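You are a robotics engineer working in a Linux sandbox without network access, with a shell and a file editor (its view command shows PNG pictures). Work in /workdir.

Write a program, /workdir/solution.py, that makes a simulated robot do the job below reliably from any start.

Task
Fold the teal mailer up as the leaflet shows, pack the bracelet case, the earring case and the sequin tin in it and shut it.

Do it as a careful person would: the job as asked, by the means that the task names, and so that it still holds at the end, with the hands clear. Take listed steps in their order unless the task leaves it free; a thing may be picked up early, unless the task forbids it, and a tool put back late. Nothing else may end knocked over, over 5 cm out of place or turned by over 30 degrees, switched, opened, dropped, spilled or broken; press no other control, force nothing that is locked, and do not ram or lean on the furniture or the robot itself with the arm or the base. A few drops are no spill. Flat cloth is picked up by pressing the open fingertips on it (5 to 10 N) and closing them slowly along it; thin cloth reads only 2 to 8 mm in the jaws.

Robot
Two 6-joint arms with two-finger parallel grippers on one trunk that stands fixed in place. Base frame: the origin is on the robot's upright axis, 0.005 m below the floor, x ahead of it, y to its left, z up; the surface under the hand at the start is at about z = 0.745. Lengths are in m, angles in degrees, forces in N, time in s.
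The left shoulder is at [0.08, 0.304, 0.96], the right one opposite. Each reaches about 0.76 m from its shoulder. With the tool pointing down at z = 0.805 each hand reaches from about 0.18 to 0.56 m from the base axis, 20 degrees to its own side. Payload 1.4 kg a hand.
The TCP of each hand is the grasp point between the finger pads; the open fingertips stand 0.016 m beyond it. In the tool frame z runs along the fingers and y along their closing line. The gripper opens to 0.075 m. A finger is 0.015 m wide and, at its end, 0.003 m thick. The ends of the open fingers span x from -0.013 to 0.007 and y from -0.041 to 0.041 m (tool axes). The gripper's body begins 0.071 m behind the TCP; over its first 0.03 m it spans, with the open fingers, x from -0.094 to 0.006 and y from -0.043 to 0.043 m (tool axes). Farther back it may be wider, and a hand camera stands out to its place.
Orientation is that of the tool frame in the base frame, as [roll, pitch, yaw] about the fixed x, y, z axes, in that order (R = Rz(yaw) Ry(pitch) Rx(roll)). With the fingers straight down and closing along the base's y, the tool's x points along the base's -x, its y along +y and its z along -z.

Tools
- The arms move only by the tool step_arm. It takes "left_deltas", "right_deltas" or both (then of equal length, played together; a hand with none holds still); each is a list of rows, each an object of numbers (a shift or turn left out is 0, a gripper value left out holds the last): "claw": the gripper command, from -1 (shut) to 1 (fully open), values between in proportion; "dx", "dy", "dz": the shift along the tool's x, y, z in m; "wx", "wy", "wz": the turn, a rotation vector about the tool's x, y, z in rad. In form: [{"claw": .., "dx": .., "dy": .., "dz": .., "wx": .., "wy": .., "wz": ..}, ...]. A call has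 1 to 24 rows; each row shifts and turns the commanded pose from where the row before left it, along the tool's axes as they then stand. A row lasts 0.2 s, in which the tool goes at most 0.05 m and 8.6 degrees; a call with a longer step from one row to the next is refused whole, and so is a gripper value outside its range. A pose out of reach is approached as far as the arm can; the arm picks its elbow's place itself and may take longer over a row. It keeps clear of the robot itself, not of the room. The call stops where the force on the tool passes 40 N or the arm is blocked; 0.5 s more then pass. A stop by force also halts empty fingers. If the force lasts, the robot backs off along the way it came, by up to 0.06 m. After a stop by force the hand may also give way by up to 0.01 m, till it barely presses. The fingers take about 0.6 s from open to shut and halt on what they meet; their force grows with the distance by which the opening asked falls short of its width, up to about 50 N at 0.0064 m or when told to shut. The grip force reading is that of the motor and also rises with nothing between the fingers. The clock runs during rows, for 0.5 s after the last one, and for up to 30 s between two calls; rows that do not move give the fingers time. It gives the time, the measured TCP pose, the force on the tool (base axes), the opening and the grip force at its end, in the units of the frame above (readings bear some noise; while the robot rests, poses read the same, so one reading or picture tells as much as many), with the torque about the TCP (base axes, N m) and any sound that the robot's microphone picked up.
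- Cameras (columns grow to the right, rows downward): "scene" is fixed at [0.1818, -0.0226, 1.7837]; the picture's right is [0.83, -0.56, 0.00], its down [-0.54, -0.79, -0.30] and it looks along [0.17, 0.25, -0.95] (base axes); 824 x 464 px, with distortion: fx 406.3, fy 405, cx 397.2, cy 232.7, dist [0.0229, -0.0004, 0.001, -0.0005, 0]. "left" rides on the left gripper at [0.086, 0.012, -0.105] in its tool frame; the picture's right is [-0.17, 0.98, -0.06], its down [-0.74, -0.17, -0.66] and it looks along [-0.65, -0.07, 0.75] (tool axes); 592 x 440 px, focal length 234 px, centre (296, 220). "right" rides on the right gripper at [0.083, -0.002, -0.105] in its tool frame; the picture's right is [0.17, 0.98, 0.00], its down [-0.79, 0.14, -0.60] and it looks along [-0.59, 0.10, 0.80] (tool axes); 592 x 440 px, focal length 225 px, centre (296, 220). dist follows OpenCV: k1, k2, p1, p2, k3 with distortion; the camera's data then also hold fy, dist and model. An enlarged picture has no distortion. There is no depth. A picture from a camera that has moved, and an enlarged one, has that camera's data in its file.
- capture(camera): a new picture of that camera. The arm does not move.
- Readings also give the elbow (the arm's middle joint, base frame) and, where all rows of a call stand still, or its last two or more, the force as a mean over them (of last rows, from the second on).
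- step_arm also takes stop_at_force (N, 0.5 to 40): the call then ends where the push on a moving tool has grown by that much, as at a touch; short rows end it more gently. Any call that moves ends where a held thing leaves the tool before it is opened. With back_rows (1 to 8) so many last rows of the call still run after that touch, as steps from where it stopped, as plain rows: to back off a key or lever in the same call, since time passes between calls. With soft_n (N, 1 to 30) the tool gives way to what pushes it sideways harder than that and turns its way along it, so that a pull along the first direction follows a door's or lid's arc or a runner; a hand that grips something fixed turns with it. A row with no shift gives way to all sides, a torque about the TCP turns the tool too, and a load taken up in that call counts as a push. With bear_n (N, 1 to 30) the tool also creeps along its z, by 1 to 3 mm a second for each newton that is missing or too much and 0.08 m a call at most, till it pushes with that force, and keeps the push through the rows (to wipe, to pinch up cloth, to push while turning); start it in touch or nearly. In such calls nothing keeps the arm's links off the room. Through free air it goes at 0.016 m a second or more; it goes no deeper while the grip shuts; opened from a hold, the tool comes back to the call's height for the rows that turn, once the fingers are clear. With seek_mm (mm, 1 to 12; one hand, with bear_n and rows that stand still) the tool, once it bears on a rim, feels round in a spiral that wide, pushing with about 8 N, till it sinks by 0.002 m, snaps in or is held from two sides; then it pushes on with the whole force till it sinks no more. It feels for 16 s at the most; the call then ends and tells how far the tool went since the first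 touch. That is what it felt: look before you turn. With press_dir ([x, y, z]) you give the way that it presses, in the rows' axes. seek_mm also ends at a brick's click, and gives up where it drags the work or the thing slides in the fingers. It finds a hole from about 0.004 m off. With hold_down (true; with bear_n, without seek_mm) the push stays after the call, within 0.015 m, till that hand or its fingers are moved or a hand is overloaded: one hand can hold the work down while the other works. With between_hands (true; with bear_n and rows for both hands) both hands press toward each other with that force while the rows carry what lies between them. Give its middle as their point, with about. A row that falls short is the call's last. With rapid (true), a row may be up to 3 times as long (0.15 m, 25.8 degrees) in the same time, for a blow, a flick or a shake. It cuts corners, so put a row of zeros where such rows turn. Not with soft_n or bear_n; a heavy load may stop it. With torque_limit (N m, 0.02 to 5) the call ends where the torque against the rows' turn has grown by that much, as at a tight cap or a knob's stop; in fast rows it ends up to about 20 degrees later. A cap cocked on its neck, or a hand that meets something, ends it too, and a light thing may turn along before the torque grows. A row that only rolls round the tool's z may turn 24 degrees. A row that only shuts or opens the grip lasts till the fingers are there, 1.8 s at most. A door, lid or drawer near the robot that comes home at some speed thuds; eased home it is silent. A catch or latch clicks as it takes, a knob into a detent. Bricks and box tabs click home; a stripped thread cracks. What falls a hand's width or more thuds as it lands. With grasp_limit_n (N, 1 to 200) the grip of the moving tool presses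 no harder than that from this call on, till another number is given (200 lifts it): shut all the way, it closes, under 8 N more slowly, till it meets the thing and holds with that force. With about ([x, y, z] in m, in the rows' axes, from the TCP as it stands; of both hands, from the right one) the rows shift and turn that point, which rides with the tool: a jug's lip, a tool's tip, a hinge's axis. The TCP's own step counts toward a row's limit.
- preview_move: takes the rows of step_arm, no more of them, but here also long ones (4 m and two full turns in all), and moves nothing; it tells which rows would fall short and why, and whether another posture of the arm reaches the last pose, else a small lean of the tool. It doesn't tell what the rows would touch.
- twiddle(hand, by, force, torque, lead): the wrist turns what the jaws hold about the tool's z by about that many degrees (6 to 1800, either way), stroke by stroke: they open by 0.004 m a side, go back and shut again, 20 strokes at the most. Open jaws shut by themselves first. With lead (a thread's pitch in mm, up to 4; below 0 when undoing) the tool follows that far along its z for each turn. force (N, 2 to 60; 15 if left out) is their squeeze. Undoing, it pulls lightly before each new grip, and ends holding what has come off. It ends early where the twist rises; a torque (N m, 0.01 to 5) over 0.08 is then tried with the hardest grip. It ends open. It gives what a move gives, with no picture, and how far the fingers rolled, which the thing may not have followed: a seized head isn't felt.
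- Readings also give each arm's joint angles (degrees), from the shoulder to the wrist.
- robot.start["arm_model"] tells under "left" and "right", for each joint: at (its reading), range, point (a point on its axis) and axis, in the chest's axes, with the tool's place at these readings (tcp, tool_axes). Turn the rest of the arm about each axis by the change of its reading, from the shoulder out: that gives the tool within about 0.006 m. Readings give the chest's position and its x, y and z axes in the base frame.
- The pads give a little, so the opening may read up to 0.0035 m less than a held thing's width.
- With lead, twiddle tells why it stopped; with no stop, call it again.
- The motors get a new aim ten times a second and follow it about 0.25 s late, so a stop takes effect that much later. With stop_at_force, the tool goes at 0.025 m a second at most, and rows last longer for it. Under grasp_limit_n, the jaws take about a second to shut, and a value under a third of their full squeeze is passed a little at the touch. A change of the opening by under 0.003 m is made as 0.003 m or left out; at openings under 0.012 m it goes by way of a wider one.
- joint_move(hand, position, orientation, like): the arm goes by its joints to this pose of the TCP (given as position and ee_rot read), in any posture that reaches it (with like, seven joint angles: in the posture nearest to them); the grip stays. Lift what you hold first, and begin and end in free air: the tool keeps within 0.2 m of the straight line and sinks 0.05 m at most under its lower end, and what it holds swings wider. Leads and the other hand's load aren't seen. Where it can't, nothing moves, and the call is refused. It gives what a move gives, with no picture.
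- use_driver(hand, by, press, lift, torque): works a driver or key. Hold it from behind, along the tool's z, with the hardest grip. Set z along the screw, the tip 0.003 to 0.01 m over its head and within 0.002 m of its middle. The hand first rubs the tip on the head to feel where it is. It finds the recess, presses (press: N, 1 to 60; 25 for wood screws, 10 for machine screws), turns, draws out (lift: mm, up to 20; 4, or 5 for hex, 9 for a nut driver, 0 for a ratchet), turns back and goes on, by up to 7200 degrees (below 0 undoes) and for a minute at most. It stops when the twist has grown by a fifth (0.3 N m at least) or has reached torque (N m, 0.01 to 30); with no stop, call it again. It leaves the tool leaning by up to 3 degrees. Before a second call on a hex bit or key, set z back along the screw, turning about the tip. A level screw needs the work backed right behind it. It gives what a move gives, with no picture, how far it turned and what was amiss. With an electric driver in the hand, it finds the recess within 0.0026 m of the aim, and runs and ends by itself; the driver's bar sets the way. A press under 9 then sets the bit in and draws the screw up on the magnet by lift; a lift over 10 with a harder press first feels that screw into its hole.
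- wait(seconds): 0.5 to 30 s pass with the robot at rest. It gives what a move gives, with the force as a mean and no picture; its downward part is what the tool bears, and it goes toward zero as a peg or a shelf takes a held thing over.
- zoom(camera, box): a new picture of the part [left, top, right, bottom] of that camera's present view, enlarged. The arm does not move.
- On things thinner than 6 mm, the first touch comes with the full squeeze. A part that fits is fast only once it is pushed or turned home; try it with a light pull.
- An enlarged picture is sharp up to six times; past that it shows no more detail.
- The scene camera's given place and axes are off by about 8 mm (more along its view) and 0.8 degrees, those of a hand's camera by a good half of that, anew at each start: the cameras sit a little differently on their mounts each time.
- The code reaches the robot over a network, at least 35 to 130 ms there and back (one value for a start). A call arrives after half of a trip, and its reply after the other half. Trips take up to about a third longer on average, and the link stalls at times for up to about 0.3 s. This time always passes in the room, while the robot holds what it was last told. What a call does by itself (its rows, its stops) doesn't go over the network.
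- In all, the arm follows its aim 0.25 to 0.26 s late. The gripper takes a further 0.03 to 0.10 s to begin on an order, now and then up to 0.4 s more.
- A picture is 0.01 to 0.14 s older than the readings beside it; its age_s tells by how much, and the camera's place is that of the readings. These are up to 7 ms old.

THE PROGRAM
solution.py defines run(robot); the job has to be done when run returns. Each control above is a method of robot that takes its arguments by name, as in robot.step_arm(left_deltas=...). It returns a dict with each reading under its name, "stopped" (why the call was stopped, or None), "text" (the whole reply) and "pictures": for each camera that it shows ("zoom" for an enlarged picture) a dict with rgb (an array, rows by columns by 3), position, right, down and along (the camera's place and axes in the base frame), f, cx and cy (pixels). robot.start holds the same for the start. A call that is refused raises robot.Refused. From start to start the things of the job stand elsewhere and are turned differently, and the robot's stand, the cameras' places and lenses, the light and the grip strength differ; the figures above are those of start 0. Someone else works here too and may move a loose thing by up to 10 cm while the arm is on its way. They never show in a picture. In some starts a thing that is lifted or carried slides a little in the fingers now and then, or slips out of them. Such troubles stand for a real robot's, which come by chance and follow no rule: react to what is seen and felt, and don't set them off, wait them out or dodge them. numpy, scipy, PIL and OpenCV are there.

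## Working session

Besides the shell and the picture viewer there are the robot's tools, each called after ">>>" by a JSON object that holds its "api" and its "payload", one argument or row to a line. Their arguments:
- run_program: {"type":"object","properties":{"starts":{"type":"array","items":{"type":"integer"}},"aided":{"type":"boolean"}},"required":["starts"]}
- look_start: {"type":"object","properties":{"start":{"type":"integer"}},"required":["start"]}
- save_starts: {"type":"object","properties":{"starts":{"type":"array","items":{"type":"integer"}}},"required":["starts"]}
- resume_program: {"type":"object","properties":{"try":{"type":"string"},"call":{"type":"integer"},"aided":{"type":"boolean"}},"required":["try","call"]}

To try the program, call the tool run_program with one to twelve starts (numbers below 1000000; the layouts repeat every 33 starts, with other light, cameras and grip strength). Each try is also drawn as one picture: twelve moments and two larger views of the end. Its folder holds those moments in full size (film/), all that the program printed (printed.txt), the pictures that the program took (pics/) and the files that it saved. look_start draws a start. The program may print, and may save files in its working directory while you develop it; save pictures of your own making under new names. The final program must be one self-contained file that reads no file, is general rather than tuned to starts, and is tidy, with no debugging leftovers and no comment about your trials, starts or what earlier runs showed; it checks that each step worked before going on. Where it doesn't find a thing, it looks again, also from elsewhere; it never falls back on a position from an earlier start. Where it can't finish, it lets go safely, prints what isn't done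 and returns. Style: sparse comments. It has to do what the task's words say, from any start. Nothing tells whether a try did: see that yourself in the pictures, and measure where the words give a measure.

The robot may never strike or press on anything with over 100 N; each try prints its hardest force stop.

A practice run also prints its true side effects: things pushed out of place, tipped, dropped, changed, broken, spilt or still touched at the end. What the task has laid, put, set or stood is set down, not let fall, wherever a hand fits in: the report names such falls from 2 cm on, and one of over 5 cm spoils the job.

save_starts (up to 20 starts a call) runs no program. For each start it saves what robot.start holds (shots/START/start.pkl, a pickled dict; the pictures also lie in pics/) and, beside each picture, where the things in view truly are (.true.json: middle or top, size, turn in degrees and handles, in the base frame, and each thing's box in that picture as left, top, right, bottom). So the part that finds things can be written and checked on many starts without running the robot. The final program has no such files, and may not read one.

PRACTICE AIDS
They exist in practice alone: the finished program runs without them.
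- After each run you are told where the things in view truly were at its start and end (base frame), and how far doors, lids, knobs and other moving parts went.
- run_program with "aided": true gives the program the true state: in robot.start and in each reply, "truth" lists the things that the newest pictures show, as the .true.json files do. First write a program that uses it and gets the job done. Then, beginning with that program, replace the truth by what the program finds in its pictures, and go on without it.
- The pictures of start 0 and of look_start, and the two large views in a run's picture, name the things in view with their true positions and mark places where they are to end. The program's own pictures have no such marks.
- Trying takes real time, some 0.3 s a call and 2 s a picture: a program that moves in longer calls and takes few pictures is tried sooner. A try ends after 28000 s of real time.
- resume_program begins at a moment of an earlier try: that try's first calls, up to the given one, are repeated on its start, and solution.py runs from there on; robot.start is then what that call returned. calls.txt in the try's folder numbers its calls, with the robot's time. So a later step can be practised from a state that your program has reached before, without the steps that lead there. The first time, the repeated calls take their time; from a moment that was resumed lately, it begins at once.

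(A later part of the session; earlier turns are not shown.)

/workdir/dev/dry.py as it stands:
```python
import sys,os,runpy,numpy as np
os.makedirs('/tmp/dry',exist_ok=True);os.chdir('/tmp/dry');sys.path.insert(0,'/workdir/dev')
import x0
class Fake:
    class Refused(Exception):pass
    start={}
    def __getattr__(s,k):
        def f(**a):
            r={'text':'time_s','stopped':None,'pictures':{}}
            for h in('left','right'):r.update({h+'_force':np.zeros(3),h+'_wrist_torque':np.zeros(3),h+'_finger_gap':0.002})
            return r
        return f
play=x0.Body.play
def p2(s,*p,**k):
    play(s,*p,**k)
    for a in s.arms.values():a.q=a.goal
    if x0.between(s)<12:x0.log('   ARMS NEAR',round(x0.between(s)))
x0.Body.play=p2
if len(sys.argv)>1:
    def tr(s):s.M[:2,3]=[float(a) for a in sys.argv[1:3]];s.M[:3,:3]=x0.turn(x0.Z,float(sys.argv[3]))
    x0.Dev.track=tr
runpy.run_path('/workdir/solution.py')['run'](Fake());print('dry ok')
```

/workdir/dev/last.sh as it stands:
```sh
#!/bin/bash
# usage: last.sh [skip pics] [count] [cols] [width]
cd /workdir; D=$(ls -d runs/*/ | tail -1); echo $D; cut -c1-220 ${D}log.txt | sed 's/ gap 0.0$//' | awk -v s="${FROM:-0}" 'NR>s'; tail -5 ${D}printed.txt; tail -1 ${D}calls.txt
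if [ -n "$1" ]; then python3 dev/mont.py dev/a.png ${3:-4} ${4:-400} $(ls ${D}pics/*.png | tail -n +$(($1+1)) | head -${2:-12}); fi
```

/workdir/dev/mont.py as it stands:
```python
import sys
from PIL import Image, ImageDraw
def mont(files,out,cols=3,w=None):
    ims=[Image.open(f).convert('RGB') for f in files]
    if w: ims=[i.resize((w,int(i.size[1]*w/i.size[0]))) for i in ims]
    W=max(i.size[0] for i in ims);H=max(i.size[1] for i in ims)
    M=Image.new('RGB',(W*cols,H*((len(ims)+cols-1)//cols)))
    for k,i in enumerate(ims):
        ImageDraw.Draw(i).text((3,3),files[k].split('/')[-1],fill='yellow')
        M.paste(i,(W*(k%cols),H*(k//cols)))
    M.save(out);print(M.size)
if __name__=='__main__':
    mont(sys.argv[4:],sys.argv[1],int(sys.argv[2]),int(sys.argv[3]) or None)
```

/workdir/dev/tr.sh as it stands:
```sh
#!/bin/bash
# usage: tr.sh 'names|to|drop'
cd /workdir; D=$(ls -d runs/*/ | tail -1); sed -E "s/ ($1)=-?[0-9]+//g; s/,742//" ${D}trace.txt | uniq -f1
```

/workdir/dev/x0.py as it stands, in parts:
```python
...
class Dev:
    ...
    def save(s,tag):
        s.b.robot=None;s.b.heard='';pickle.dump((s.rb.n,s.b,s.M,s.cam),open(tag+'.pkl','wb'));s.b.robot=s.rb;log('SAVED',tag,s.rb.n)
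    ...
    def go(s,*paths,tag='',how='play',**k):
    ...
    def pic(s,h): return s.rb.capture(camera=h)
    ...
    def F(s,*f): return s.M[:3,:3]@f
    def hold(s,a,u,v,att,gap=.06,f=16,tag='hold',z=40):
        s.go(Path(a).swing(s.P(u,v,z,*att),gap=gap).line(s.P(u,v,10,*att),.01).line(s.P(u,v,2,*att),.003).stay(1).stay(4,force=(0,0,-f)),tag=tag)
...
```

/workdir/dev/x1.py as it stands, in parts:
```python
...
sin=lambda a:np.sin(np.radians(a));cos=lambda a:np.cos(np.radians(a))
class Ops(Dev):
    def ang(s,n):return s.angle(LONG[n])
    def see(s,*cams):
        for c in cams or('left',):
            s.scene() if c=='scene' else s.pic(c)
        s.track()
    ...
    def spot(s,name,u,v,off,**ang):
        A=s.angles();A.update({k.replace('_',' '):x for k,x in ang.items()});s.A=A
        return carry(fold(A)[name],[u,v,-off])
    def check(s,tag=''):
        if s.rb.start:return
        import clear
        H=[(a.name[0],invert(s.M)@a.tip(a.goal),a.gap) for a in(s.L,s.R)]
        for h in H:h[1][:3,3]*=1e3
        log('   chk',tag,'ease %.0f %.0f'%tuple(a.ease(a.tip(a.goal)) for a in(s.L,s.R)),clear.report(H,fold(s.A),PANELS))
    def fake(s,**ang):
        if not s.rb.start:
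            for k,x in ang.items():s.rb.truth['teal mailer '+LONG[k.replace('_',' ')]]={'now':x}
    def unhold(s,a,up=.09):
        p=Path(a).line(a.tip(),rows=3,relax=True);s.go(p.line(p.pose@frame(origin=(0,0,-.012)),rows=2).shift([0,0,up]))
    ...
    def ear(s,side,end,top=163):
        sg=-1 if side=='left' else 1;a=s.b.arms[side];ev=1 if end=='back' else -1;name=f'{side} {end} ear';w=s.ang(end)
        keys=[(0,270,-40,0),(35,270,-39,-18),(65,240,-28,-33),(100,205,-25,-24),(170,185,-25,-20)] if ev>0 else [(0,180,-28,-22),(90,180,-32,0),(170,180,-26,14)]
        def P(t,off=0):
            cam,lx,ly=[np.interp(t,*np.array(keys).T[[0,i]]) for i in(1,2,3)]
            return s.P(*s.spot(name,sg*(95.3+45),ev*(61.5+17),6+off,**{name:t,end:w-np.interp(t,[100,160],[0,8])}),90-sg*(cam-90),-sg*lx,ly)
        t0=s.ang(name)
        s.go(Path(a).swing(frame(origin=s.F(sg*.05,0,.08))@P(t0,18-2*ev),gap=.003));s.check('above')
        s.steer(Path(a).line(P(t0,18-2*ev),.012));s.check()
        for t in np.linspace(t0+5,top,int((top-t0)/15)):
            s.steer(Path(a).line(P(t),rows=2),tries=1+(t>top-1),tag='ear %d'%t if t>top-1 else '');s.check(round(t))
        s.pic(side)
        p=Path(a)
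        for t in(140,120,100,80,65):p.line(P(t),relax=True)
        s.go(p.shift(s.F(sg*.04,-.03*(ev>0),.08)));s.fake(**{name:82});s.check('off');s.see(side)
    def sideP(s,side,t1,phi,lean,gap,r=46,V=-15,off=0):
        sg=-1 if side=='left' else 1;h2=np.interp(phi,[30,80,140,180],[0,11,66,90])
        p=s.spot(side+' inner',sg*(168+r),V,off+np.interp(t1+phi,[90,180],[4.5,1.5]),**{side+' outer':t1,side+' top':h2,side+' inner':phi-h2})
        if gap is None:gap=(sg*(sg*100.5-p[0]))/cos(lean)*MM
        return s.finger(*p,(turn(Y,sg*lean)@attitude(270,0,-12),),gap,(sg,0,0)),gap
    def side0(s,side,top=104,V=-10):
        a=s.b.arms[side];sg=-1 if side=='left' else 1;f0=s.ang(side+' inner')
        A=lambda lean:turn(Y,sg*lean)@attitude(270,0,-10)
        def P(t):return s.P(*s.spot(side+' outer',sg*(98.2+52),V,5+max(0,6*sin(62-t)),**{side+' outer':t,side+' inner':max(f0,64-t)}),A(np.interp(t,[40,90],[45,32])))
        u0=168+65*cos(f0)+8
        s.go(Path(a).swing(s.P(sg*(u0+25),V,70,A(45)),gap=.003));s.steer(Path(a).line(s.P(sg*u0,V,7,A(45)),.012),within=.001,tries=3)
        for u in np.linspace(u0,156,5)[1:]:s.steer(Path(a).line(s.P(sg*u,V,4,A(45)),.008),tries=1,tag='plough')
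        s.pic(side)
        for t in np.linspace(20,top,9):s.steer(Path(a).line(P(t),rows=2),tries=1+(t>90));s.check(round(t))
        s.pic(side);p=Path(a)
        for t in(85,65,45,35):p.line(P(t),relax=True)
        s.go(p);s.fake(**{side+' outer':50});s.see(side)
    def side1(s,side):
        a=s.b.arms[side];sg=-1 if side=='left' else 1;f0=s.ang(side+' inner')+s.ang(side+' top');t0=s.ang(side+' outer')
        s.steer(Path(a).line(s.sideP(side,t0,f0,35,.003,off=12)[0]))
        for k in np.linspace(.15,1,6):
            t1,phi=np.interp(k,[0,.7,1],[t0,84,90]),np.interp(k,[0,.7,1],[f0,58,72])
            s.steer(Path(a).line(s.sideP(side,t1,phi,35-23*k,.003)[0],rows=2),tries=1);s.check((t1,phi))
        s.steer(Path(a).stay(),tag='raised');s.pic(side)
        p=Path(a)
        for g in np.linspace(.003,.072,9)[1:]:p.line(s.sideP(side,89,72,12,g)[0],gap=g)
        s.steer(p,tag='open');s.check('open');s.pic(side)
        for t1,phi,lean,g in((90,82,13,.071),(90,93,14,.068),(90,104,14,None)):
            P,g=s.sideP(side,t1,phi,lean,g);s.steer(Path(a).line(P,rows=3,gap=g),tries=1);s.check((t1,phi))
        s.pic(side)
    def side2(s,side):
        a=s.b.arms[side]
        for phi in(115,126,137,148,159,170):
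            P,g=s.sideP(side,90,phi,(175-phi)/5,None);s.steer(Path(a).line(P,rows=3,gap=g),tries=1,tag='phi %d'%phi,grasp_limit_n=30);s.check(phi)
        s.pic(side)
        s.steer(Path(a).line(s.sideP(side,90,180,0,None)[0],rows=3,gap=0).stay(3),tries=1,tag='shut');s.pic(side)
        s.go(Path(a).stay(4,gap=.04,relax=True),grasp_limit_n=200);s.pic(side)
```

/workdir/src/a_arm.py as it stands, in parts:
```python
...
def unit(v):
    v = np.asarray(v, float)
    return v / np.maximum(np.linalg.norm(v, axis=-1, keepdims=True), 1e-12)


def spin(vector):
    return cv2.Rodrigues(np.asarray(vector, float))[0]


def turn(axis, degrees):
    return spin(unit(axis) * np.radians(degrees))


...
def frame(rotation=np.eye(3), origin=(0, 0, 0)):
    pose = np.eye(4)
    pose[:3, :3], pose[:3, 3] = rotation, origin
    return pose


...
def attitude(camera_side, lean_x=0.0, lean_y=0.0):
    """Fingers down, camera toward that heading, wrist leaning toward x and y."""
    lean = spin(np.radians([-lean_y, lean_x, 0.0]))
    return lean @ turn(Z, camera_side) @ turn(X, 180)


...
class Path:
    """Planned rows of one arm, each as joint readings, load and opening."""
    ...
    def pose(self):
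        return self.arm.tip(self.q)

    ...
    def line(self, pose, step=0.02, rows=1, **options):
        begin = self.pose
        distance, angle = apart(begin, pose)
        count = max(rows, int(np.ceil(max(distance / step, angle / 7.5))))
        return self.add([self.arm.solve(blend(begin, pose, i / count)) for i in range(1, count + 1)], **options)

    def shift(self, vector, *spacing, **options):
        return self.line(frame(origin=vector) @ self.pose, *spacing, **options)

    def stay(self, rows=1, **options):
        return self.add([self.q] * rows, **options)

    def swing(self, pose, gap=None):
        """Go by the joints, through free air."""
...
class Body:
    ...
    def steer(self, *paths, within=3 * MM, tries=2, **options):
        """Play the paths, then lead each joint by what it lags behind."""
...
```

```bash
cd /workdir && dev/last.sh | grep -v '^  #[0-9]* [0-9]'; dev/tr.sh 'Rbe|Rfe|Ri|L|T|Lw|Rw'
```

```text
runs/043_start12/
#264 plough l at-212,-10,4 err-2,1,1 F-3,3,-1 g 2.8 0.2
#265 plough l at-194,-10,4 err-2,1,2 F-3,2,-2 g 2.8 0.1
#266 plough l at-175,-10,4 err-1,2,-0 F-3,3,-1 g 2.8 0.0
#267 plough l at-156,-10,4 err-16,3,-2 F-10,0,1 g 2.4 0.0
SAVED side0 280
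#288 raised l at-55,-15,86 err1,1,0 F-2,-3,1 g 2.8 0.0
#291 open l at-91,-15,79 err4,1,1 F1,2,1 g 72.4 0.1
SAVED side1 296
#297 phi 115 l at-76,-15,45 err3,-0,8 F-1,-0,11 g 50.6 4.9
#298 phi 126 l at-78,-15,37 err4,0,14 F-3,-6,17 g 47.8 7.5
#299 phi 137 l at-80,-15,31 err5,-0,18 F-6,-6,28 g 46.0 27.3
  #300 !! stopped in row 3 (left hand): the force on the tool passed its limit at 42 N (the readings are from after the stop); the commanded pose is now the measured one
TROUBLE stopped in row 3 (left hand): the force on the tool passed its limit at 42 N (the readings are from after the stop); the commanded pose is now the measured one
#302 phi 148 l at-72,-16,54 err0,0,0 F-1,-1,2 g 46.8 5.7
#303 phi 159 l at-87,-15,21 err13,-0,31 F-4,-3,23 g 40.4 28.4
#304 phi 170 l at-91,-15,19 err17,-2,29 F-6,-9,35 g 40.2 27.5
  #306 !! stopped in row 2 (left hand): the force on the tool passed its limit at 55 N (the readings are from after the stop); the commanded pose is now the measured one
TROUBLE stopped in row 2 (left hand): the force on the tool passed its limit at 55 N (the readings are from after the stop); the commanded pose is now the measured one
#308 shut l at-68,-20,57 err-1,0,-1 F-1,-1,1 g 42.0 6.7
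SAVED side2 311
311 406.9 s capture
#260 404,113 y-91 B=61 F=70 Li=32 Lt=1
#261 404,113 y-91 B=61 F=70 Lfe=80 Li=32 Lt=1
#265 404,113 y-91 B=61 F=70 Lfe=80 Li=40 Lo=1 Lt=3
#266 404,113 y-91 F=70 Lbe=81 Lfe=80 Li=52 Lo=3 Lt=6
#267 404,113 y-91 F=70 Lbe=81 Lfe=80 Li=54 Lo=3 Lt=7
#268 404,113 y-91 B=61 F=70 Lbe=81 Lfe=80 Li=54 Lo=3 Lt=7
#269 405,112 y-92 B=61 F=70 Lbe=81 Lfe=80 Li=56 Lo=3 Lt=8
#270 407,104 y-92 B=61 F=70 Lbe=81 Lfe=80 Li=48 Lo=11 Lt=7
#271 407,104 y-92 B=61 F=70 Lbe=81 Lfe=80 Li=37 Lo=24 Lt=5
#272 406,103 y-92 B=61 F=70 Lbe=84 Lfe=85 Li=33 Lo=79 Lt=1
#273 406,103 y-92 B=61 F=70 Lbe=81 Lfe=81 Li=33 Lo=70 Lt=1
#274 406,103 y-92 B=61 F=70 Lbe=81 Lfe=80 Li=33 Lo=68 Lt=1
#275 406,103 y-92 B=61 F=70 Lbe=81 Lfe=83 Li=33 Lo=74 Lt=1
#276 406,103 y-92 B=61 F=70 Lbe=86 Lfe=87 Li=33 Lo=83 Lt=1
#277 406,103 y-92 B=61 F=70 Lbe=92 Lfe=93 Li=33 Lo=91 Lt=1
#279 406,103 y-92 B=61 F=70 Lbe=81 Lfe=80 Li=33 Lo=43 Lt=1
#281 406,103 y-92 B=61 F=70 Lfe=80 Li=33 Lo=43 Lt=1
#282 406,103 y-92 B=61 F=70 Lfe=80 Li=33 Lo=53 Lt=1
#283 406,103 y-92 B=61 F=70 Lbe=81 Lfe=80 Li=36 Lo=64 Lt=2
#284 406,103 y-92 B=61 F=70 Lbe=82 Lfe=84 Li=40 Lo=76 Lt=3
#285 406,103 y-92 B=61 F=70 Lbe=87 Lfe=88 Li=44 Lo=86 Lt=4
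#286 406,103 y-92 B=61 F=70 Lbe=90 Lfe=90 Li=51 Lo=90 Lt=6
#287 406,103 y-92 B=61 F=70 Lbe=97 Lfe=99 Li=58 Lo=94 Lt=9
#288 406,103 y-92 B=61 F=70 Lbe=97 Lfe=99 Li=59 Lo=94 Lt=9
#290 406,103 y-92 B=61 F=70 Lbe=89 Lfe=89 Li=64 Lo=89 Lt=9
#291 406,103 y-92 B=61 F=70 Lbe=89 Lfe=89 Li=65 Lo=88 Lt=10
#293 406,103 y-92 B=61 F=70 Lbe=88 Lfe=88 Li=76 Lo=87 Lt=11
#294 406,103 y-92 B=61 F=70 Lbe=87 Lfe=88 Li=88 Lo=86 Lt=11
#295 406,103 y-92 B=61 F=70 Lbe=92 Lfe=89 Li=93 Lo=89 Lt=8
#297 406,103 y-92 B=62 F=70 Lbe=96 Lfe=98 Li=96 Lo=93 Lt=6
#298 406,103 y-92 B=62 F=70 Lbe=94 Lfe=96 Li=102 Lo=92 Lt=5
#299 406,103 y-92 B=63 F=70 Lbe=93 Lfe=94 Li=104 Lo=92 Lt=5
#300 406,103 y-91 B=63 F=70 Lbe=93 Lfe=94 Li=101 Lo=92 Lt=6
#301 406,101 y-91 B=63 F=70 Lbe=93 Lfe=94 Li=102 Lo=92 Lt=5
#303 407,99 y-91 B=63 F=70 Lbe=92 Lfe=93 Li=104 Lo=92 Lt=5
#304 407,99 y-91 B=63 F=70 Lbe=94 Lfe=95 Li=104 Lo=92 Lt=6
#305 407,99 y-91 B=63 F=70 Lbe=94 Lfe=95 Li=103 Lo=92 Lt=6
#306 404,95 y-90 B=63 F=70 Lbe=91 Lfe=91 Li=100 Lo=91 Lt=6
#307 404,94 y-90 B=63 F=70 Lbe=91 Lfe=92 Li=103 Lo=91 Lt=4
```

```bash
cd /workdir
python3 - <<'EOF'
s=open('dev/x1.py').read()
s=s.replace("ev*(61.5+17),6+off,**{name:t,end:w-np.interp(t,[100,160],[0,8])}","ev*(61.5+np.interp(t,[60,130],[17,11])),6+off,**{name:t,end:np.interp(t,[0,90],[w,86])}").replace("top=163","top=158")
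i=s.index("    def side0(s");j=s.index("    def side1(s")
s=s[:i]+'''    def holdat(s,side,u,gap=.07,f=22):
        a=s.b.arms[side];sg=-1 if side=='left' else 1;att=(90-90*sg,sg*28,0)
        s.go(Path(a).swing(s.P(sg*u,-2,115,*att),gap=gap));s.hold(a,sg*u,-2,att,gap,f,z=60)
    def side0(s,side,top=97,V=-8,r=44):
        a=s.b.arms[side];sg=-1 if side=='left' else 1;f0=s.ang(side+' inner')
        def P(t1,phi,slope,off=0):return s.P(*s.spot(side+' inner',sg*(168+r),V,off,**{side+' outer':t1,side+' top':0,side+' inner':phi}),turn(Y,sg*(90-slope))@attitude(270,0,-12))
        s0=50;g0=(62-r)*sin(s0-f0);P0=P(0,f0,s0,g0/2-2)
        s.go(Path(a).swing(P0@frame(origin=(0,0,-.08)),gap=.024).line(P0@frame(origin=(0,0,-.028)),.012));s.steer(Path(a).stay(),within=.0015)
        s.steer(Path(a).line(P0,.007),tag='around');s.check()
        s.go(Path(a).stay(1,gap=g0*MM+.002).line(P(8,s0-8,s0),rows=5,gap=0).stay(2),tag='grip',grasp_limit_n=20)
        W=[(t,np.interp(t,[8,40,top],[s0,75,104])) for t in np.linspace(18,top,8)]
        for t,sl in W:s.steer(Path(a).line(P(t,sl-t,sl),rows=2),tries=1,tag='up'*(t>90));s.check(round(t))
        s.pic(side);p=Path(a)
        for t in(85,70,55,45):p.line(P(t,15,t+15),relax=True)
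        s.go(p.stay(2,gap=.024).line(p.pose@frame(origin=(0,0,-.035))),grasp_limit_n=200)
        s.go(Path(a).shift(s.F(sg*.035,0,-.02),gap=.003));s.fake(**{side+' outer':45,side+' inner':10});s.see(side)
    def press_ears(s,side,f=10):
        a=s.b.arms[side];sg=-1 if side=='left' else 1;w0=np.array([s.ang('front'),s.ang('back')])
        def P(w,dz=0):
            A,B=[s.spot(f'{side} {e} ear',sg*(95.3+47),ev*(61.5+51.5),0,front=w[0],back=w[1]) for e,ev in(('front',-1),('back',1))]
            y=unit(B-A);R=attitude(90-90*sg,sg*20,0);R=spin(np.cross(Y,y))@R
            return s.P(*((A+B)/2+(dz+2)*Z),R),min(.075,np.linalg.norm(B-A)*MM-.003)
        T,g=P(w0,40);s.go(Path(a).swing(T,gap=g));s.steer(Path(a).line(P(w0,6)[0],.008),within=.001,tries=3,tag='over ears');s.pic(side);s.check()
        for k in np.linspace(0,1,6):
            T,g=P(w0+(91-w0)*k,-2);s.steer(Path(a).line(T,rows=2,gap=g),tries=1,tag='ears');s.check()
        s.go(Path(a).stay(3,force=(0,0,-f)),tag='pressed');s.pic(side);s.fake(front=92,back=92)
'''+s[j:]
s=s.replace("np.interp(k,[0,.7,1],[t0,84,90]),np.interp(k,[0,.7,1],[f0,58,72])","np.interp(k,[0,.55,1],[t0,88,91]),np.interp(k,[0,.55,1],[f0,f0+22,72])").replace("np.linspace(.15,1,6)","np.linspace(.12,1,8)")
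s=s.replace("((90,82,13,.071),(90,93,14,.068),(90,104,14,None))","((90,80,13,.071),(90,88,14,.068))").replace("for phi in(115,126,137,148,159,170):","for phi in(103,115,126,137,148,159,170):")
open('dev/x1.py','w').write(s)
EOF
cat > solution.py <<'EOF'
import sys;sys.path.insert(0,'/workdir/dev')
from x1 import *
def run(robot):
    d=Ops(robot,'040_start12/moved.pkl');L,R,F=d.L,d.R,d.F
    d.fake(front=74,tuck=17,left_inner=32,right_inner=11,back=70,lid=5)
    d.holdat('left',135)
    d.go(Path(R).swing(d.P(190,0,150,270,25,0)));d.see('right')
    d.ear('right','back');d.ear('right','front');d.unhold(L)
    d.holdat('right',135);d.save('ears1')
    d.ear('left','back');d.ear('left','front');d.unhold(R);d.save('ears2')
    d.holdat('right',45,.06)
    d.side0('left');d.save('side0')
    d.side1('left');d.unhold(R,.1);d.see('right');d.save('side1')
    d.press_ears('right');d.save('pressed')
    d.side2('left');d.save('side2')
EOF
python3 dev/dry.py 2>&1 | tail -3; cat /tmp/dry/log.txt | sed -E 's/ [lr]-[a-z]+ (front|back) ear [0-9]@h[123][0-9]x-?[0-9]+//g' | grep -v "ease [0-9][0-9] [0-9][0-9] *$" | grep -v '^#'
```

```text
    for t,sl in W:s.steer(Path(a).line(P(t,sl-t,sl),rows=2),tries=1,tag='up'*(t>90));s.check(round(t))
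                                                                        ~~~~^^~~~~~
TypeError: can't multiply sequence by non-int of type 'numpy.bool'
   chk 56 ease 27 54 r-right wing 0@h62x-95
   chk 73 ease 27 54 r-right wing 4@h62x-95
   chk 90 ease 27 60 l-lid 4@h76x-95 l-left wing 4@h80x-95 r-right wing 7@h80x-92
   chk 107 ease 27 65 l-lid 4@h76x-95 l-left wing 4@h80x-95
   chk 124 ease 27 69 l-lid 4@h76x-95 l-left wing 4@h80x-95
   chk 141 ease 27 70 l-lid 4@h76x-95 l-left wing 4@h80x-95
   chk 158 ease 27 68 l-lid 4@h76x-95 l-left wing 4@h80x-95 r-lid 5@h80x-92
   chk 124 ease 27 57 r-right front ear 2@h40x-22
   chk 141 ease 27 52 r-right front ear 2@h40x-18
SAVED ears1 262
   chk above ease 7 62 
   chk 56 ease 41 62 l-left wing 0@h62x-95
   chk 73 ease 34 62 l-left wing 4@h62x-95
   chk 90 ease 35 62 l-left wing 7@h80x-92 r-lid 4@h76x-95 r-right wing 4@h80x-95
   chk 107 ease 37 62 r-lid 4@h76x-95 r-right wing 4@h80x-95
   chk 124 ease 39 62 r-lid 4@h76x-95 r-right wing 4@h80x-95
   chk 141 ease 41 62 r-lid 4@h76x-95 r-right wing 4@h80x-95
   chk 158 ease 45 62 l-lid 5@h80x-92 r-lid 4@h76x-95 r-right wing 4@h80x-95
   chk  ease 8 62 
   chk 124 ease 35 62 l-left front ear 2@h40x-22
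   chk 141 ease 37 62 l-left front ear 2@h40x-18
SAVED ears2 293
```

```bash
cd /workdir && python3 - <<'EOF'
s=open('dev/x1.py').read()
s=s.replace("'up'*(t>90)","'up'*int(t>90)").replace("[(0,270,-40,0),(35,270,-39,-18),(65,240,-28,-33),(100,205,-25,-24),(170,185,-25,-20)]","[(0,270,-40,0),(30,272,-40,-16),(55,275,-36,-28),(78,255,-27,-36),(95,220,-25,-32),(115,198,-25,-25),(160,185,-25,-24)]")
s=s.replace("np.interp(t,[0,90],[w,86])","np.interp(t,[20,110],[w,85])")
s=s.replace("def holdat(s,side,u,gap=.07,f=22):","def holdat(s,side,u,gap=.07,f=22,v=-14):").replace("s.P(sg*u,-2,115,*att),gap=gap));s.hold(a,sg*u,-2,","s.P(sg*u,v,115,*att),gap=gap));s.hold(a,sg*u,v,")
open('dev/x1.py','w').write(s)
EOF
sed -i "s/holdat('right',45,.06)/holdat('right',45,.06,v=-2)/" solution.py
cat > dev/d.sh <<'EOF'
#!/bin/bash
cd /workdir; python3 dev/dry.py $@ 2>&1 | tail -3; cat /tmp/dry/log.txt | sed -E 's/ [lr]-[a-z]+ (front|back) ear [0-9]@h([123][0-9]|40)x-?[0-9]+//g' | grep -v "ease [0-9][0-9] [0-9][0-9] *$" | grep -v '^#'
EOF
chmod +x dev/d.sh; dev/d.sh
```

```text
dry ok
SAVED ears1 262
   chk above ease 7 62 
   chk  ease 8 62 
SAVED ears2 293
   chk 18 ease 52 60 l-left inner 0@h20x7
   chk 29 ease 53 60 l-left inner 0@h20x7
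   chk 41 ease 52 60 l-left inner 0@h20x7
   chk 52 ease 50 60 l-left inner 0@h20x7
   chk 63 ease 47 60 l-left inner 0@h20x7
   chk 74 ease 44 60 l-left inner 0@h20x7
   chk 86 ease 41 60 l-left inner 0@h20x7
   chk 97 ease 37 60 l-left inner 0@h20x7
SAVED side0 311
   chk (np.float64(54.38181818181818), np.float64(14.8)) ease 49 60 l-left inner 1@h17x7
SAVED side1 329
   chk  ease 53 47 l-lid 0@h76x-95 l-tuck 4@h105x-92 l-left wing 0@h76x-95
   chk  ease 53 46 l-lid 0@h80x-83 l-tuck 2@h105x-84 l-left wing 1@h70x-84 r-lid 4@h105x-92 r-tuck 4@h105x-92 r-right wing 5@h105x-54
SAVED pressed 340
   chk 103 ease 52 46 l-lid 0@h70x-80 l-tuck 1@h105x-84 l-left wing 0@h80x-83 r-lid 1@h105x-92 r-tuck 1@h105x-92 r-right wing 2@h105x-54
   chk 115 ease 52 46 l-lid 0@h80x-83 l-tuck 3@h160x-77 l-left wing 0@h80x-84 r-lid 1@h105x-92 r-tuck 1@h105x-92 r-right wing 2@h105x-54
   chk 126 ease 52 46 l-lid 0@h80x-83 l-tuck 0@h164x-81 l-left wing 0@h70x-84 r-lid 1@h105x-92 r-tuck 1@h105x-92 r-right wing 2@h105x-54
   chk 137 ease 53 46 l-lid 0@h80x-84 l-tuck 0@h172x-81 l-left wing 0@h105x-88 r-lid 1@h105x-92 r-tuck 1@h105x-92 r-right wing 2@h105x-54
   chk 148 ease 53 46 l-lid 0@h70x-84 l-tuck 0@h183x-81 l-left wing 0@h105x-88 r-lid 1@h105x-92 r-tuck 1@h105x-92 r-right wing 2@h105x-54
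   chk 159 ease 53 46 l-lid 0@h105x-88 l-tuck 0@h191x-82 l-left wing 0@h105x-88 l-left outer 4@h44x8 l-left top 4@h44x8 r-lid 1@h105x-92 r-tuck 1@h105x-92 r-right wing 2@h105x-54
   chk 170 ease 53 46 l-lid 0@h105x-88 l-tuck 0@h195x-82 l-left wing 1@h80x-87 l-left outer 3@h48x8 l-left top 3@h48x8 r-lid 1@h105x-92 r-tuck 1@h105x-92 r-right wing 2@h105x-54
SAVED side2 352
```

```bash
cd /workdir && python3 - <<'EOF'
s=open('dev/x1.py').read()
s=s.replace("sg*(95.3+47),ev*(61.5+51.5),0,front=w[0],back=w[1]) for e,ev in(('front',-1),('back',1))]","sg*(95.3+r),ev*(120.5-(r-33)*.54),0,front=w[0],back=w[1]) for e,ev,r in(('front',-1,51),('back',1,42))]")
s=s.replace("r=46,V=-15,off=0","r=46,V=-22,off=0").replace("(turn(Y,sg*lean)@attitude(270,0,-12),)","(turn(Y,sg*lean)@attitude(270,0,-20),)")
open('dev/x1.py','w').write(s)
EOF
dev/d.sh | sed -n '/side1/,$p'
```

```text
SAVED side1 329
   chk  ease 42 58 l-lid 3@h62x-95 l-tuck 7@h80x-95 l-left wing 6@h62x-95
SAVED pressed 340
   chk 103 ease 41 58 l-lid 2@h62x-95 l-left wing 4@h62x-95
   chk 115 ease 41 58 l-lid 3@h62x-95 l-left wing 5@h62x-95
   chk 126 ease 41 58 l-lid 4@h62x-95 l-left wing 6@h62x-95
   chk 137 ease 41 58 l-lid 5@h62x-95 l-left wing 6@h62x-95
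   chk 148 ease 42 58 l-lid 6@h62x-95 l-left wing 7@h62x-95
   chk 159 ease 42 58 l-lid 7@h62x-95 l-left wing 7@h62x-95 l-left outer 4@h48x8 l-left top 4@h48x8
   chk 170 ease 42 58 l-lid 7@h62x-95 l-left outer 3@h51x8 l-left top 3@h51x8
SAVED side2 352
```

>>> {"api": "resume_program", "payload": {
  "try": "040_start12",
  "call": 225,
  "aided": true
}}

```text
start 12: the program ran to its end; ended at 480 s after 138 calls; force stops 1, the hardest at 41 N; side effects: mailer left side is still touched; mailer left inner is still touched; mailer right front ear is still touched; picture: runs/044_start12/film.png
truly, at the start (base frame, m): teal mailer middle [0.4, 0.095, 0.742], turned -98.0 degrees; bracelet case middle [0.498, -0.207, 0.758], turned 96.0 degrees; teal mailer inside top [0.404, 0.094, 0.744], turned -98.0 degrees; earring case middle [0.388, -0.193, 0.758], turned 134.0 degrees; sequin tin middle [0.317, -0.218, 0.758], turned -92.0 degrees; teal mailer front wall middle [0.308, 0.107, 0.742], turned to 0.0 degrees (shut 90.0, open 0.0); teal mailer left front ear middle [0.326, 0.228, 0.742], turned to -0.0 degrees (shut 90.0, open 0.0); teal mailer right front ear middle [0.293, -0.014, 0.742], turned to -0.0 degrees (shut 90.0, open 0.0); teal mailer left outer wall middle [0.418, 0.223, 0.742], turned to 0.0 degrees (shut 90.0, open 0.0); teal mailer right outer wall middle [0.383, -0.034, 0.742], turned to 0.0 degrees (shut 90.0, open 0.0); teal mailer back wall middle [0.492, 0.082, 0.742], turned to -0.0 degrees (shut 90.0, open 0.0); teal mailer left wall top middle [0.422, 0.258, 0.742], turned to 0.0 degrees (shut 90.0, open 0.0); teal mailer right wall top middle [0.378, -0.069, 0.742], turned to 0.0 degrees (shut 90.0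, open 0.0); teal mailer right inner wall middle [0.373, -0.103, 0.742], turned to 0.0 degrees (shut 90.0, open 0.0); order board middle [0.418, -0.208, 0.745], turned -89.0 degrees; teal mailer left inner wall middle [0.427, 0.292, 0.742], turned to 0.0 degrees (shut 90.0, open 0.0)
truly, at the end (base frame, m): teal mailer middle [0.42, 0.1, 0.742], turned -94.0 degrees; bracelet case middle [0.498, -0.207, 0.758], turned 96.0 degrees; teal mailer inside top [0.424, 0.1, 0.744], turned -94.0 degrees; sequin tin middle [0.317, -0.218, 0.758], turned -92.0 degrees; teal mailer left inner wall middle [0.425, 0.169, 0.797], turned to 106.9 degrees (shut 90.0, open 0.0); teal mailer left front ear middle [0.38, 0.197, 0.78], turned to 91.2 degrees (shut 90.0, open 0.0); teal mailer left wall top middle [0.427, 0.197, 0.809], turned to 11.6 degrees (shut 90.0, open 0.0); teal mailer right front ear middle [0.357, -0.011, 0.777], turned to 42.9 degrees (shut 90.0, open 0.0); teal mailer right outer wall middle [0.41, -0.03, 0.742], turned to 0.0 degrees (shut 90.0, open 0.0); teal mailer left outer wall middle [0.427, 0.198, 0.774], turned to 90.6 degrees (shut 90.0, open 0.0); teal mailer right back ear middle [0.458, -0.001, 0.779], turned to 83.1 degrees (shut 90.0, open 0.0); teal mailer right wall top middle [0.408, -0.065, 0.742], turned to 0.3 degrees (shut 90.0, open 0.0); teal mailer left back ear middle [0.472, 0.191, 0.78], turned to 91.5 degrees (shut 90.0, open 0.0); teal mailer right inner wall middle [0.405, -0.098, 0.748], turned to 10.9 degrees (shut 90.0, open 0.0); teal mailer front wall middle [0.348, 0.105, 0.771], turned to 69.6 degrees (shut 90.0, open 0.0); teal mailer back wall middle [0.491, 0.095, 0.772], turned to 71.3 degrees (shut 90.0, open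 0.0)
truly, parts that move: teal mailer front wall turns from 90 (shut) to 0 (open) degrees: 0 at the start, 0 to 92.2 on the way, 69.6 at the end; teal mailer left front ear turns from 90 (shut) to 0 (open) degrees: -0 at the start, -6.3 to 146.4 on the way, 91.2 at the end; teal mailer right front ear turns from 90 (shut) to 0 (open) degrees: -0 at the start, -0.9 to 149.5 on the way, 42.9 at the end; teal mailer left outer wall turns from 90 (shut) to 0 (open) degrees: 0 at the start, 0 to 98.5 on the way, 90.6 at the end; teal mailer right outer wall turns from 90 (shut) to 0 (open) degrees: 0 at the start, 0 to 2.5 on the way, 0 at the end; teal mailer back wall turns from 90 (shut) to 0 (open) degrees: -0 at the start, -0 to 83 on the way, 71.3 at the end; teal mailer left wall top turns from 90 (shut) to 0 (open) degrees: 0 at the start, -1.8 to 11.6 on the way, 11.6 at the end; teal mailer right wall top turns from 90 (shut) to 0 (open) degrees: 0 at the start, 0 to 0.4 on the way, 0.3 at the end
```

```bash
cd /workdir && dev/last.sh | sed -E 's/ (Ri|L|T|Lw|Rw)=-?[0-9]+//g'
```

```text
runs/044_start12/
#227 hold l at-135,-14,2 err-3,-4,0 F-1,-2,25 g 70.0 0.0
  #229 404,113,742 y-90 B=70 F=74 Lbe=-1 Lfe=-1 Li=32 Lt=1
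#242 ear 158 r at56,40,13 err-4,-2,-0 F3,-3,1 g 3.4 0.0
  #243 404,113,742 y-90 B=68 F=74 Lbe=-1 Lfe=-1 Li=32 Lt=1 Rbe=157 Rfe=-1
  #245 404,113,742 y-90 Lbe=-1 Lfe=-1 Li=32 Lt=1 Rbe=83 Rfe=-1
#257 ear 158 r at56,-40,13 err-0,1,0 F5,-4,1 g 3.4 0.1
  #258 404,113,742 y-90 B=66 F=73 Lbe=-1 Lfe=-2 Li=32 Lt=1 Rbe=83 Rfe=150
  #260 404,113,742 y-90 Lbe=-1 Lfe=-2 Li=32 Lt=1 Rbe=83 Rfe=76
#263 hold r at135,-14,2 err4,-6,-3 F2,-0,26 g 70.4 0.0
SAVED ears1 263
#277 ear 158 l at-56,40,13 err1,-3,-2 F-0,-2,1 g 3.8 0.1
  #278 404,113,742 y-90 B=69 F=64 Lbe=153 Lfe=-2 Lt=1 Rbe=83 Rfe=76
  #280 404,113,742 y-90 Lbe=65 Lfe=-2 Li=32 Lt=1 Rbe=83 Rfe=76
#294 ear 158 l at-56,-40,13 err6,6,2 F0,1,1 g 3.6 0.0
  #295 404,113,742 y-90 B=52 F=63 Lbe=65 Lfe=146 Lt=1 Rbe=83 Rfe=76
  #297 404,113,742 y-90 F=59 Lbe=65 Lfe=70 Li=32 Lt=1 Rbe=83 Rfe=76
SAVED ears2 298
#300 hold r at45,-2,2 err4,-4,-3 F4,-2,25 g 60.2 0.1
#304 around l at-206,-8,22 err-0,1,-0 F-1,0,1 g 23.8 0.0
#305 grip l at-196,-8,43 err1,-1,-1 F-2,3,-2 g 2.6 17.8
#313 up l at-79,-8,112 err-6,-1,-0 F-6,-3,-4 g 2.6 17.4
  #314 403,113,742 y-90 B=52 F=59 Lbe=93 Lfe=93 Li=15 Lo=92 Lt=-2 Rbe=83 Rfe=76
  #317 403,113,742 y-90 B=52 F=59 Lfe=78 Li=25 Lo=43 Lt=-1 Rbe=83 Rfe=76
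SAVED side0 317
#328 raised l at-54,-22,85 err2,3,1 F0,-1,3 g 3.2 0.3
  #329 403,113,742 y-90 B=54 F=60 Lbe=101 Lfe=101 Li=60 Lo=96 Lt=8 Rbe=83 Rfe=76
#330 open l at-91,-22,79 err-1,-2,0 F1,3,2 g 72.0 0.4
  #331 403,113,742 y-90 B=55 F=60 Lbe=92 Lfe=88 Li=67 Lo=88 Lt=10 Rbe=83 Rfe=76
  #334 403,113,742 y-90 B=57 F=61 Lbe=105 Lfe=107 Li=68 Lo=98 Lt=8 Rbe=83 Rfe=76
  #336 403,113,742 y-90 B=58 F=61 Lbe=105 Lfe=105 Li=70 Lo=98 Lt=9 Rbe=83 Rfe=76
SAVED side1 336
#340 over ears r at104,6,76 err2,-0,-4 F3,-4,-0 g 75.0 0.1
  #341 403,113,742 y-90 F=61 Lbe=104 Lfe=103 Li=73 Lo=96 Lt=9 Rbe=83 Rfe=76
#342 ears r at104,6,68 err-1,4,5 F-1,-0,2 g 75.0 0.1
#343 ears r at104,6,66 err-2,0,2 F-4,6,0 g 75.0 0.1
#344 ears r at104,5,63 err-3,1,4 F-2,4,2 g 66.0 0.1
#345 ears r at103,5,60 err-1,-0,5 F-1,-0,3 g 52.8 0.2
#346 ears r at102,4,56 err-1,-0,3 F-2,2,1 g 39.8 0.1
#347 ears r at103,4,51 err1,-1,-5 F-3,4,-0 g 28.8 0.1
#348 pressed r at103,4,51 err19,-17,-25 F-1,2,2 g 28.8 0.0
  #349 403,113,742 y-91 F=67 Lbe=94 Lfe=94 Li=84 Lo=92 Lt=10 Rbe=83 Rfe=50
SAVED pressed 349
#350 phi 103 l at-75,-22,53 err-5,-1,-0 F-1,-1,7 g 53.6 0.5
#351 phi 115 l at-76,-22,45 err0,-1,5 F-2,-6,14 g 51.0 2.7
#352 phi 126 l at-78,-22,37 err9,17,12 F-4,-5,16 g 47.8 10.8
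#353 phi 137 l at-80,-22,31 err9,16,17 F-4,-7,23 g 44.8 22.3
#354 phi 148 l at-83,-22,25 err11,14,17 F-4,-10,31 g 44.2 25.9
  #355 !! stopped in row 3 (left hand): the force on the tool passed its limit at 41 N (the readings are from after the stop); the commanded pose is now the measured one
TROUBLE stopped in row 3 (left hand): the force on the tool passed its limit at 41 N (the readings are from after the stop); the commanded pose is now the measured one
#357 phi 159 l at-67,-2,51 err-0,0,-0 F-2,-0,2 g 45.8 8.1
#358 phi 170 l at-91,-22,19 err23,19,30 F-4,-7,22 g 41.6 26.0
  #359 420,100,742 y-94 F=69 Lbe=90 Lfe=90 Li=109 Lo=90 Lt=9 Rbe=83 Rfe=44
#360 shut l at-95,-22,17 err25,18,26 F-0,-9,33 g 41.2 28.6
  #361 420,100,742 y-94 F=69 Lbe=90 Lfe=90 Li=109 Lo=90 Lt=10 Rbe=83 Rfe=43
  #363 420,100,742 y-94 F=70 Lbe=92 Lfe=91 Li=107 Lo=91 Lt=12 Rbe=83 Rfe=43
SAVED side2 363
363 479.6 s capture
```

```bash
cd /workdir && dev/tr.sh 'Ri|L|T|Lw|Rw|Li|Lt|Lo|Ro' | sed -E 's/ 40[34],113 y-9[01]//' | awk '{printf "%s;",$0} NR%4==0{print ""}' | head -30; python3 dev/mont.py dev/a.png 2 592 $(ls runs/044_start12/pics/*right.png | tail -2)
```

```text
#226 B=70 F=74 Lbe=-1 Lfe=-1;#227 B=70 F=74 Lbe=-1 Lfe=-1 Rfe=-1;#228 B=70 F=74 Lbe=-1 Lfe=-1;#230 F=74 Lbe=-1 Lfe=-1 Rbe=-1;
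#231 B=70 Lbe=-1 Lfe=-1 Rbe=-1;#232 404,113,744 y-90 t1 Lbe=-1 Lfe=-1 Rbe=9 Rfe=-1;#233 404,113,745 y-90 t2 Lbe=-1 Lfe=-1 Rbe=19 Rfe=-1;#234 404,113,744 y-90 t1 Lbe=-1 Lfe=-1 Rbe=37 Rfe=-1;
#235 Lbe=-1 Lfe=-1 Rbe=54 Rfe=-1;#236 Lbe=-1 Lfe=-1 Rbe=70 Rfe=-1;#237 Lbe=-1 Lfe=-1 Rbe=94 Rfe=-1;#238 B=82 Lbe=-1 Lfe=-1 Rbe=111 Rfe=-1;
#239 B=79 Lbe=-1 Lfe=-1 Rbe=123 Rfe=-1;#240 B=70 F=74 Lbe=-1 Lfe=-1 Rbe=138 Rfe=-1;#241 B=68 F=74 Lbe=-1 Lfe=-1 Rbe=156 Rfe=-1;#242 B=68 F=74 Lbe=-1 Lfe=-1 Rbe=157 Rfe=-1;
#244 Lbe=-1 Lfe=-1 Rbe=83 Rfe=-1;#246 F=74 Lbe=-1 Lfe=-1 Rfe=-1;#247 F=74 Lbe=-1 Lfe=-1 Rbe=83 Rfe=-1;#248 F=77 Lbe=-1 Lfe=-1 Rbe=83 Rfe=5;
#249 404,113,743 y-90 t1 F=86 Lbe=-1 Lfe=-2 Rbe=83 Rfe=12;#250 404,113,743 y-90 t1 F=89 Lbe=-1 Lfe=-6 Rbe=83 Rfe=33;#251 404,113,744 y-90 t1 F=88 Lbe=-1 Lfe=-6 Rbe=83 Rfe=60;#252 F=87 Lbe=-1 Lfe=-4 Rbe=83 Rfe=79;
#253 F=87 Lbe=-1 Lfe=-3 Rbe=83 Rfe=94;#254 F=87 Lbe=-1 Lfe=-3 Rbe=83 Rfe=112;#255 F=86 Lbe=-1 Lfe=-2 Rbe=83 Rfe=124;#256 B=66 F=78 Lbe=-1 Lfe=-2 Rbe=83 Rfe=136;
#257 B=66 F=73 Lbe=-1 Lfe=-2 Rbe=83 Rfe=150;#259 Lbe=-1 Lfe=-2 Rbe=83 Rfe=76;#264 Lbe=-1 Rbe=83 Rfe=76;#265 B=66 Lbe=-1 Rbe=83 Rfe=76;
#267 404,113,745 y-90 t1 B=67 Lbe=9 Rbe=83 Rfe=76;#268 404,113,745 y-90 t2 Lbe=21 Lfe=-2 Rbe=83 Rfe=76;#269 404,113,744 y-90 t1 Lbe=40 Lfe=-2 Rbe=83 Rfe=76;#270 404,113,744 y-90 t1 Lbe=57 Lfe=-2 Rbe=83 Rfe=76;
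#271 Lbe=73 Lfe=-2 Rbe=83 Rfe=76;#272 Lbe=92 Lfe=-2 Rbe=83 Rfe=76;#273 B=83 Lbe=109 Lfe=-2 Rbe=83 Rfe=76;#274 B=80 Lbe=122 Lfe=-2 Rbe=83 Rfe=76;
#275 B=71 F=64 Lbe=136 Lfe=-2 Rbe=83 Rfe=76;#276 B=69 F=64 Lbe=152 Lfe=-2 Rbe=83 Rfe=76;#277 B=69 F=64 Lbe=153 Lfe=-2 Rbe=83 Rfe=76;#279 Lbe=65 Lfe=-2 Rbe=83 Rfe=76;
#281 F=64 Lfe=-2 Rbe=83 Rfe=76;#284 404,113,743 y-90 t1 F=80 Lbe=65 Lfe=10 Rbe=83 Rfe=76;#285 F=85 Lbe=65 Lfe=7 Rbe=83 Rfe=76;#286 404,113,745 y-90 t2 F=92 Lbe=65 Lfe=21 Rbe=83 Rfe=76;
#287 404,113,746 y-90 t2 F=92 Lbe=65 Lfe=54 Rbe=83 Rfe=76;#288 404,113,744 y-90 t1 F=92 Lbe=65 Lfe=76 Rbe=83 Rfe=76;#289 F=92 Lbe=65 Lfe=92 Rbe=83 Rfe=76;#290 F=92 Lbe=65 Lfe=96 Rbe=83 Rfe=76;
#291 B=52 F=78 Lbe=65 Lfe=128 Rbe=83 Rfe=76;#292 B=52 F=71 Lbe=65 Lfe=132 Rbe=83 Rfe=76;#293 B=52 F=66 Lbe=65 Lfe=143 Rbe=83 Rfe=76;#294 B=52 F=63 Lbe=65 Lfe=146 Rbe=83 Rfe=76;
#296 F=59 Lbe=65 Lfe=70 Rbe=83 Rfe=76;#298 Lbe=65 Lfe=70 Rbe=83 Rfe=76;#299 B=52 F=59 Lbe=65 Lfe=70 Rbe=83 Rfe=76;#301 B=52 F=59 Lfe=70 Rbe=83 Rfe=76;
#304 B=52 F=59 Lbe=65 Lfe=70 Rbe=83 Rfe=76;#310 B=52 F=59 Lbe=71 Lfe=73 Rbe=83 Rfe=76;#311 B=52 F=59 Lbe=79 Lfe=81 Rbe=83 Rfe=76;#312 B=52 F=59 Lbe=85 Lfe=86 Rbe=83 Rfe=76;
#313 B=52 F=59 Lbe=93 Lfe=93 Rbe=83 Rfe=76;#315 B=52 F=59 Lfe=78 Rbe=83 Rfe=76;#318 B=52 F=59 Lbe=81 Lfe=78 Rbe=83 Rfe=76;#321 B=52 F=59 Lbe=81 Lfe=80 Rbe=83 Rfe=76;
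#322 B=52 F=59 Lbe=85 Lfe=86 Rbe=83 Rfe=76;#323 B=53 F=59 Lbe=91 Lfe=89 Rbe=83 Rfe=76;#324 B=53 F=59 Lbe=93 Lfe=91 Rbe=83 Rfe=76;#325 B=54 F=59 Lbe=96 Lfe=94 Rbe=83 Rfe=76;
#326 B=54 F=60 Lbe=101 Lfe=101 Rbe=83 Rfe=76;#327 B=54 F=60 Lbe=102 Lfe=101 Rbe=83 Rfe=76;#328 B=54 F=60 Lbe=101 Lfe=101 Rbe=83 Rfe=76;#330 B=55 F=60 Lbe=92 Lfe=88 Rbe=83 Rfe=76;
#332 B=56 F=60 Lbe=99 Lfe=97 Rbe=83 Rfe=76;#333 B=57 F=61 Lbe=105 Lfe=107 Rbe=83 Rfe=76;#335 B=58 F=61 Lbe=105 Lfe=105 Rbe=83 Rfe=76;#337 F=61 Lbe=105 Lfe=105 Rbe=83 Rfe=76;
#338 F=61 Lbe=104 Lfe=104 Rbe=83 Rfe=76;#339 F=61 Lbe=104 Lfe=103 Rbe=83 Rfe=76;#342 F=61 Lbe=104 Lfe=102 Rbe=83 Rfe=76;#343 F=61 Lbe=103 Lfe=102 Rbe=84 Rfe=76;
#344 F=61 Lbe=97 Lfe=98 Rbe=87 Rfe=76;#345 F=61 Lbe=97 Lfe=96 Rbe=88 Rfe=76;#346 405,113 y-89 F=61 Lbe=95 Lfe=94 Rbe=87 Rfe=76;#347 405,113 y-89 F=61 Lbe=95 Lfe=94 Rbe=83 Rfe=76;
#348 F=67 Lbe=94 Lfe=94 Rbe=83 Rfe=50;#350 403,115 y-92 F=67 Lbe=91 Lfe=94 Rbe=83 Rfe=51;#351 403,115 y-92 F=68 Lbe=104 Lfe=102 Rbe=83 Rfe=50;#352 419,105 y-94 F=68 Lbe=98 Lfe=96 Rbe=83 Rfe=43;
#353 419,105 y-94 F=68 Lbe=91 Lfe=90 Rbe=83 Rfe=43;#354 419,105 y-94 F=68 Lbe=90 Lfe=90 Rbe=83 Rfe=42;#355 419,102 y-94 F=68 Lbe=90 Lfe=90 Rbe=83 Rfe=44;#356 419,101 y-94 F=68 Lbe=90 Lfe=90 Rbe=83 Rfe=44;
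#358 420,100 y-94 F=69 Lbe=90 Lfe=90 Rbe=83 Rfe=44;#360 420,100 y-94 F=69 Lbe=90 Lfe=90 Rbe=83 Rfe=43;#362 420,100 y-94 F=70 Lbe=92 Lfe=91 Rbe=83 Rfe=43;(1184, 440)
```

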